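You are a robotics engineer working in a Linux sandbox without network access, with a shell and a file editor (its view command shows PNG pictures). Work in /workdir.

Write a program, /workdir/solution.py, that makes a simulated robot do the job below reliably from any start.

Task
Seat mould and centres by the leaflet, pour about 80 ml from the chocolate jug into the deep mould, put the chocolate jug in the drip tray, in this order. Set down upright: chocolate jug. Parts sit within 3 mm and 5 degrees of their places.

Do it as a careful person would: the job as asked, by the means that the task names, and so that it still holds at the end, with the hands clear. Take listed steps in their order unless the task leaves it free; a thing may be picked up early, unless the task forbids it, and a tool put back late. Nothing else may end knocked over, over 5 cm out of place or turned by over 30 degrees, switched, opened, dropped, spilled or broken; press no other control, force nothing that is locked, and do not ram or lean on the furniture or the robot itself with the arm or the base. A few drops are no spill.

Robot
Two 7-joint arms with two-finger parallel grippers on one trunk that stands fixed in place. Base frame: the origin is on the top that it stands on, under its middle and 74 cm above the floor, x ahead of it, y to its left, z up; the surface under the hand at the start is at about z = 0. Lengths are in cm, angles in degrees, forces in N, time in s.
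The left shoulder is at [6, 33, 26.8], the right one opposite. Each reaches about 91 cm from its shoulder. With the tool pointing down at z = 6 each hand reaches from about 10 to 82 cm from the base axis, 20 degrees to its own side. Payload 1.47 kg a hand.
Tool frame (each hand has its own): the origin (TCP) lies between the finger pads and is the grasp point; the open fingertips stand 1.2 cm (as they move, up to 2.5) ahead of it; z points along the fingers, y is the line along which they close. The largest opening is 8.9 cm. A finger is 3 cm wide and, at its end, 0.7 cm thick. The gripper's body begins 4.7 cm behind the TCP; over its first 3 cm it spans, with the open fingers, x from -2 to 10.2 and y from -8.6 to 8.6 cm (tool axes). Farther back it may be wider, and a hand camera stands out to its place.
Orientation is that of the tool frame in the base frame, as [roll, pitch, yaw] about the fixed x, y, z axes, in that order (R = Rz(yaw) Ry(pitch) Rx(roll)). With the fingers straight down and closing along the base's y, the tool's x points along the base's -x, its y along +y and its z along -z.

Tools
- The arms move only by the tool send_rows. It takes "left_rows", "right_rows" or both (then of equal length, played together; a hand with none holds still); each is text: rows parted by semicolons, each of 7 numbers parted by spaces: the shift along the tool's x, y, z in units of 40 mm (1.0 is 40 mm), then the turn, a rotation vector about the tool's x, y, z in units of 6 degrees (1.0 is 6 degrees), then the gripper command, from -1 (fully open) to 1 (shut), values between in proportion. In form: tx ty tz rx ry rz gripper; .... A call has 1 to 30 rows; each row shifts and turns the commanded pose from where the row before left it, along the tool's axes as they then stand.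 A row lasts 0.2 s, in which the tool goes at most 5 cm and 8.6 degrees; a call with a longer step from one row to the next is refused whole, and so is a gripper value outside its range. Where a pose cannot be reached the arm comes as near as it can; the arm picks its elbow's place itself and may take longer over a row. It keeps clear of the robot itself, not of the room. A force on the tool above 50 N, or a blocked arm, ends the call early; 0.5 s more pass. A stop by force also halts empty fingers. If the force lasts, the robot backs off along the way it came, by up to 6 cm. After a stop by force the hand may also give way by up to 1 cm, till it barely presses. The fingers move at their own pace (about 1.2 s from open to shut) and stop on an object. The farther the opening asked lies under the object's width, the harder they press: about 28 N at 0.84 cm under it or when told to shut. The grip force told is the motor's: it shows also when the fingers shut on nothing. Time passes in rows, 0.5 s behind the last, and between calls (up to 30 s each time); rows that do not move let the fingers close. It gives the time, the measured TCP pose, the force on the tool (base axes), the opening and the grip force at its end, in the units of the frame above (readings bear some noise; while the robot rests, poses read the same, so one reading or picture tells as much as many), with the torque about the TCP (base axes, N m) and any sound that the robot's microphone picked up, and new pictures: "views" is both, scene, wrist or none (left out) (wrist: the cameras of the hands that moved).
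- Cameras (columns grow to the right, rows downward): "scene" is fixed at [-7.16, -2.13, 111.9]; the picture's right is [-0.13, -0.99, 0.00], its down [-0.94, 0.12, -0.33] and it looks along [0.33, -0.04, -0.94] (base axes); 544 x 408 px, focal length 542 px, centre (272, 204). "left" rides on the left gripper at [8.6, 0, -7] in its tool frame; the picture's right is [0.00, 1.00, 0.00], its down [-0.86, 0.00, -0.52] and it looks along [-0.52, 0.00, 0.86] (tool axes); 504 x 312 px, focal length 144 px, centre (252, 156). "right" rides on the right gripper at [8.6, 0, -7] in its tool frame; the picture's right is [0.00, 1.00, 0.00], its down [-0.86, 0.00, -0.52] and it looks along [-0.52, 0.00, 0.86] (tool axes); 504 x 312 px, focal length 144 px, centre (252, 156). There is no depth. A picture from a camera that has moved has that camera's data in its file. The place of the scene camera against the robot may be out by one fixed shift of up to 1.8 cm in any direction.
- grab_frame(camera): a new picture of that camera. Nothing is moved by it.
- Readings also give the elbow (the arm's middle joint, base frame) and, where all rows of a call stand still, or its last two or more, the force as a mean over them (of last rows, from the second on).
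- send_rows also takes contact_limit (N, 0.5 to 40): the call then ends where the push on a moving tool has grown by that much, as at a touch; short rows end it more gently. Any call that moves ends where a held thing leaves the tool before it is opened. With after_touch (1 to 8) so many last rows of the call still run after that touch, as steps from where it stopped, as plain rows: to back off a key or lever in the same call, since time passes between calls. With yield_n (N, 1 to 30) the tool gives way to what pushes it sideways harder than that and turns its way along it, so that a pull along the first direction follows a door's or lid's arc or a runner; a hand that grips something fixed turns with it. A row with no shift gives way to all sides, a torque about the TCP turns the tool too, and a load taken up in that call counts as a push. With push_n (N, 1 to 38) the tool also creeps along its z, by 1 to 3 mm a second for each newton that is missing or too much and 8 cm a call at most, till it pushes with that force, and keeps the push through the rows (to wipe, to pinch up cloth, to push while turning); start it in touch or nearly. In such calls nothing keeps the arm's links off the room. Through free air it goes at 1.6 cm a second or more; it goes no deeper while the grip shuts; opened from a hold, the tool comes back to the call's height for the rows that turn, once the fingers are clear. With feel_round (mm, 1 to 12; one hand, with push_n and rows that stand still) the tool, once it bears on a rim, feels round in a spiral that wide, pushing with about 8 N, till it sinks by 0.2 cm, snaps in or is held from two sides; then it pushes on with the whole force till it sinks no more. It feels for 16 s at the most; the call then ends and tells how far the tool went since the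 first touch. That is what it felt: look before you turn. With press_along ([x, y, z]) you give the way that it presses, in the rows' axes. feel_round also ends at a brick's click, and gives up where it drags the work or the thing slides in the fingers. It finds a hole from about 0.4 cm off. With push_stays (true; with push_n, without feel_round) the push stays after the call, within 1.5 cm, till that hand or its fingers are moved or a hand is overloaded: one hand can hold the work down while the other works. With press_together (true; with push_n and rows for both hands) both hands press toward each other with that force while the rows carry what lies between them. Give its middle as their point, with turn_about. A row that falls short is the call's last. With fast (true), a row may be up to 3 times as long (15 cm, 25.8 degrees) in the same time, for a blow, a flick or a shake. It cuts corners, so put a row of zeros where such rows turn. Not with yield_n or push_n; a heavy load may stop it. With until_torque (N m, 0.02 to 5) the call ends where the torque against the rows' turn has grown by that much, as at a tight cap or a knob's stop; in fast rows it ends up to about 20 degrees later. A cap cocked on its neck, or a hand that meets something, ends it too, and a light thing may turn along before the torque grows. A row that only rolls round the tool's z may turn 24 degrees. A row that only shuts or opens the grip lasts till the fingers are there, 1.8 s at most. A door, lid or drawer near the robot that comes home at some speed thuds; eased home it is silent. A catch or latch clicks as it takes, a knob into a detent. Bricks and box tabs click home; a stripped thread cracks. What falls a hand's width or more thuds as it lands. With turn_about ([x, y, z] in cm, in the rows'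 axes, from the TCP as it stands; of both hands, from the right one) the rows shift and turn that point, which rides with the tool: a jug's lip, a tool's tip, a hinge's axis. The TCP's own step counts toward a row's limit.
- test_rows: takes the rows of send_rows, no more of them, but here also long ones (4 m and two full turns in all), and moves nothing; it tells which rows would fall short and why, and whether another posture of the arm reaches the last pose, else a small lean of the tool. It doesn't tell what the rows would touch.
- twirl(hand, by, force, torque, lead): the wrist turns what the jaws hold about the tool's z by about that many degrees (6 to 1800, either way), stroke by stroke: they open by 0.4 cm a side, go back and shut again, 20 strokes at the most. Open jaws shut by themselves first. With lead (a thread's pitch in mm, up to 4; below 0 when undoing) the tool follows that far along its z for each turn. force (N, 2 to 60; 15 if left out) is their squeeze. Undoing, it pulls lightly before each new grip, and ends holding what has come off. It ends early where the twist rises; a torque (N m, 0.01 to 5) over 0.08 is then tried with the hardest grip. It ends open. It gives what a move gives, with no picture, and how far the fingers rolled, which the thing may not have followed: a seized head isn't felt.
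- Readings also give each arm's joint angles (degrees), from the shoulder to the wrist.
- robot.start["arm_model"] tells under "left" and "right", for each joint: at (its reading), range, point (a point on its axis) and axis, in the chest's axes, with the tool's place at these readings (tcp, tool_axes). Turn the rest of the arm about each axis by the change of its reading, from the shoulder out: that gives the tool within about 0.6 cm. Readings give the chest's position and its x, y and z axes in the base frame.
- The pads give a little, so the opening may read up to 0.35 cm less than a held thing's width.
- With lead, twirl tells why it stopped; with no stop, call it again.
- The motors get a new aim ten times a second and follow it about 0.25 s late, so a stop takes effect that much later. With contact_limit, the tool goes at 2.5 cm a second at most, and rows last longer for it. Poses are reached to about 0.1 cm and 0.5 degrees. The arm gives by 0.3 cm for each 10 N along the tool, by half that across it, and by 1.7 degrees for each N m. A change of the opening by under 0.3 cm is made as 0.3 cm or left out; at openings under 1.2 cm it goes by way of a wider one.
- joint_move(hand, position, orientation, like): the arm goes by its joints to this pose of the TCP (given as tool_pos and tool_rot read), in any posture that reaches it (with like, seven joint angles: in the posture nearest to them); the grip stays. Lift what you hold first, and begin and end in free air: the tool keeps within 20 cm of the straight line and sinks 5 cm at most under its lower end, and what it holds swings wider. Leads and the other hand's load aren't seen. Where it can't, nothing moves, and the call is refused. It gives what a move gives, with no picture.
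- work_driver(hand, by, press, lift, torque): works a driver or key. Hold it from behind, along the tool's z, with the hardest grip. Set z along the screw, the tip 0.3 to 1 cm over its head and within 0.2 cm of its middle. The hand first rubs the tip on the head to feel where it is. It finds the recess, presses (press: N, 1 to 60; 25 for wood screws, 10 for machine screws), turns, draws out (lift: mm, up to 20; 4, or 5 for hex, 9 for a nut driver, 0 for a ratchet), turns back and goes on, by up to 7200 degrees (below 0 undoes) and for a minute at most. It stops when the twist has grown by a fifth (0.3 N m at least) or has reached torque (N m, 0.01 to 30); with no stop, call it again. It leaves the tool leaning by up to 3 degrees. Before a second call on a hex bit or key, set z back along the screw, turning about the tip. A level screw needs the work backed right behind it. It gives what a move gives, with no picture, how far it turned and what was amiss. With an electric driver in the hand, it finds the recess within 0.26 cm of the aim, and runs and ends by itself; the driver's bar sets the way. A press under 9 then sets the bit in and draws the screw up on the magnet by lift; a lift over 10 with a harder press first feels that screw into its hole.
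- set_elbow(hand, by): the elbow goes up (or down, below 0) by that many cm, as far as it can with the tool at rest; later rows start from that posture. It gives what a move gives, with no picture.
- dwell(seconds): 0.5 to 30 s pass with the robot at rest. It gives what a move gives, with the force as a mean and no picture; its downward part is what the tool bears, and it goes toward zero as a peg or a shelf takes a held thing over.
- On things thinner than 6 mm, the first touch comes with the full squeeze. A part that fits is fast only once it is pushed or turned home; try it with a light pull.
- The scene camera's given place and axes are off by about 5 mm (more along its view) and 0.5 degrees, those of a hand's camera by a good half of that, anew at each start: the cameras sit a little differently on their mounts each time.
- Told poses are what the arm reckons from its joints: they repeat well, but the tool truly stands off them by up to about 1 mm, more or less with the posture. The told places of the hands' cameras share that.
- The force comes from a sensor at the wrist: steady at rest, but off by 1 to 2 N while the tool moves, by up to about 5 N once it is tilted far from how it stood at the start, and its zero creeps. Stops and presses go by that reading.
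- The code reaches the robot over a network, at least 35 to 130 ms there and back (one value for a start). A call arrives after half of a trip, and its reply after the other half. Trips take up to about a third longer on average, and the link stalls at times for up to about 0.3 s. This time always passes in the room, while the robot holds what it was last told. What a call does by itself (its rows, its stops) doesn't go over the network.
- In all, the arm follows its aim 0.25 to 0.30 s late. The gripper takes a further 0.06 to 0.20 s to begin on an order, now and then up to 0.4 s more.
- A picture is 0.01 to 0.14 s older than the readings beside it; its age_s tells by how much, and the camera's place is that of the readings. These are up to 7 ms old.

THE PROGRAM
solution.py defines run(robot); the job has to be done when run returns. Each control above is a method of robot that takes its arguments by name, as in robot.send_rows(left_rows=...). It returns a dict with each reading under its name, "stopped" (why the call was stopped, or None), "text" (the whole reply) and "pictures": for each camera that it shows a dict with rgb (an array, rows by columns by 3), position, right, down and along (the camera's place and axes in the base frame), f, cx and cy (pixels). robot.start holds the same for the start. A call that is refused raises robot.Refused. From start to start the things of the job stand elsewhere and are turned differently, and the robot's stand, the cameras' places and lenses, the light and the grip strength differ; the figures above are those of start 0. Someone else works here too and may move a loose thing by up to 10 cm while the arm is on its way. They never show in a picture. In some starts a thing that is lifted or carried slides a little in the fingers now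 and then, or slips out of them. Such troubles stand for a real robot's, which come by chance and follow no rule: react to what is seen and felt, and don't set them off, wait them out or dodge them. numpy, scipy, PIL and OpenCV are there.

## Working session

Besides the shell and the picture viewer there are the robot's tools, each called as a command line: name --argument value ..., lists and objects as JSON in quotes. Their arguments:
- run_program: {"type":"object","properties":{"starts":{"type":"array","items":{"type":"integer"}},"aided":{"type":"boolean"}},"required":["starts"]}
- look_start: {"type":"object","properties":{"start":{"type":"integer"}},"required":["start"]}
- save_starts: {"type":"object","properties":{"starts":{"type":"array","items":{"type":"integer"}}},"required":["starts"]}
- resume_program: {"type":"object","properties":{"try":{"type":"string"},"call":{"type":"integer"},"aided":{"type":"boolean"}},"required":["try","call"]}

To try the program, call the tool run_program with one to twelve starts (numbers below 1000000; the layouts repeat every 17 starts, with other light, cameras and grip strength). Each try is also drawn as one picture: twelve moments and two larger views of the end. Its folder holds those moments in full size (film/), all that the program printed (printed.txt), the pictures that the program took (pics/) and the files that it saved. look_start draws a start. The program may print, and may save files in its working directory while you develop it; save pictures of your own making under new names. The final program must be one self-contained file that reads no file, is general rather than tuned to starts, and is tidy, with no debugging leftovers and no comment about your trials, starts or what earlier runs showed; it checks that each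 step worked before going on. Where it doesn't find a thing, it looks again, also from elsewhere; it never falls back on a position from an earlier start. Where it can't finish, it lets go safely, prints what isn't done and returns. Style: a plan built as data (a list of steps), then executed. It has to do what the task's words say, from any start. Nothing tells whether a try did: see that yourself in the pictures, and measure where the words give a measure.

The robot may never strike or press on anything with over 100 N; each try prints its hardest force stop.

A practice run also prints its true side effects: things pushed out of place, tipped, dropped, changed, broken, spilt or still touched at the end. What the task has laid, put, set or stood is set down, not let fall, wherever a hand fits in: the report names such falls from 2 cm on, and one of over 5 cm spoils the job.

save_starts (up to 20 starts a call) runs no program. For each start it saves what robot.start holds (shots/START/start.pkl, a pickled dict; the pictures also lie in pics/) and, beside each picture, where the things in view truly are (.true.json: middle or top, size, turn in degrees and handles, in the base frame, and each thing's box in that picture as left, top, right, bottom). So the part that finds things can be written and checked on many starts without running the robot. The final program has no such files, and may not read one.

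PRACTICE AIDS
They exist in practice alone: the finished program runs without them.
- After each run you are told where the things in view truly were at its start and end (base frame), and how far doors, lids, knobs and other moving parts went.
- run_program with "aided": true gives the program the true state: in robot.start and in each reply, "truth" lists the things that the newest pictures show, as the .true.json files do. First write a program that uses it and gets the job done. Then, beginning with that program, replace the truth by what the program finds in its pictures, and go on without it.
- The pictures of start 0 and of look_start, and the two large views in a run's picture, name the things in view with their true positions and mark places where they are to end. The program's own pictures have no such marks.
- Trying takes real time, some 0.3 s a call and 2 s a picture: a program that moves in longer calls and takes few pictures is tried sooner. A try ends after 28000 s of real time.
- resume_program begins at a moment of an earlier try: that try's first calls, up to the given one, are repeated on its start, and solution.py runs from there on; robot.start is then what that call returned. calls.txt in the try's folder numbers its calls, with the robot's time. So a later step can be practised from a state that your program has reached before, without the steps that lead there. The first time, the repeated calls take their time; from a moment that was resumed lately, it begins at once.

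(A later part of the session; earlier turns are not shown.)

View /tmp/last070.png

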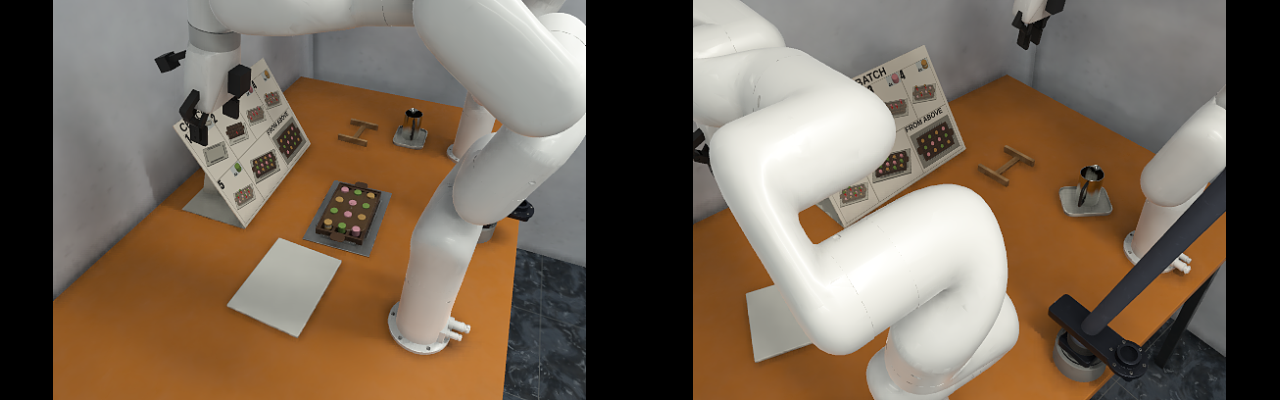

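View /workdir/runs/070_start5095/film.png

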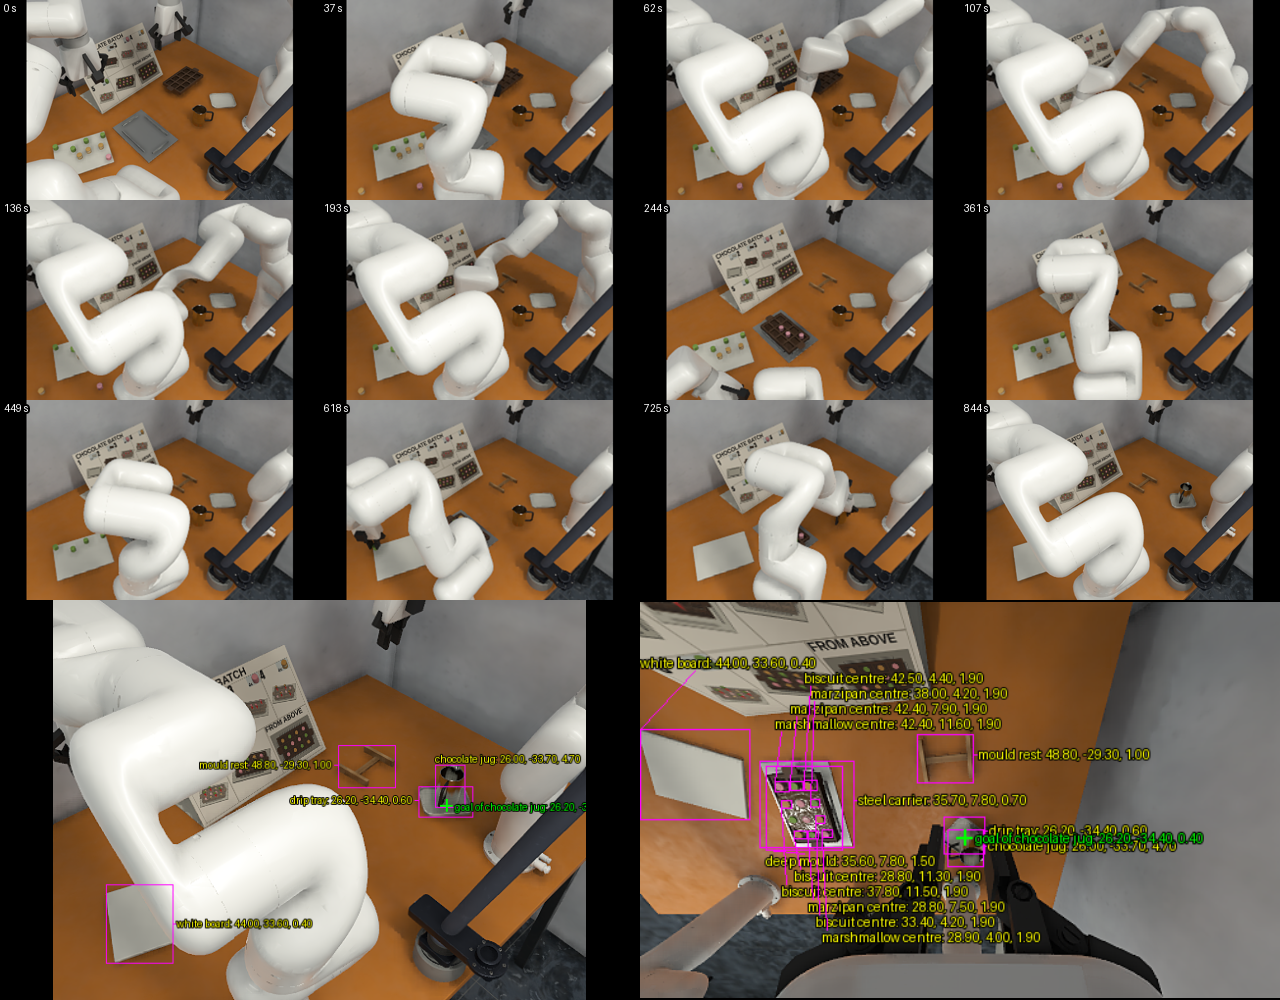

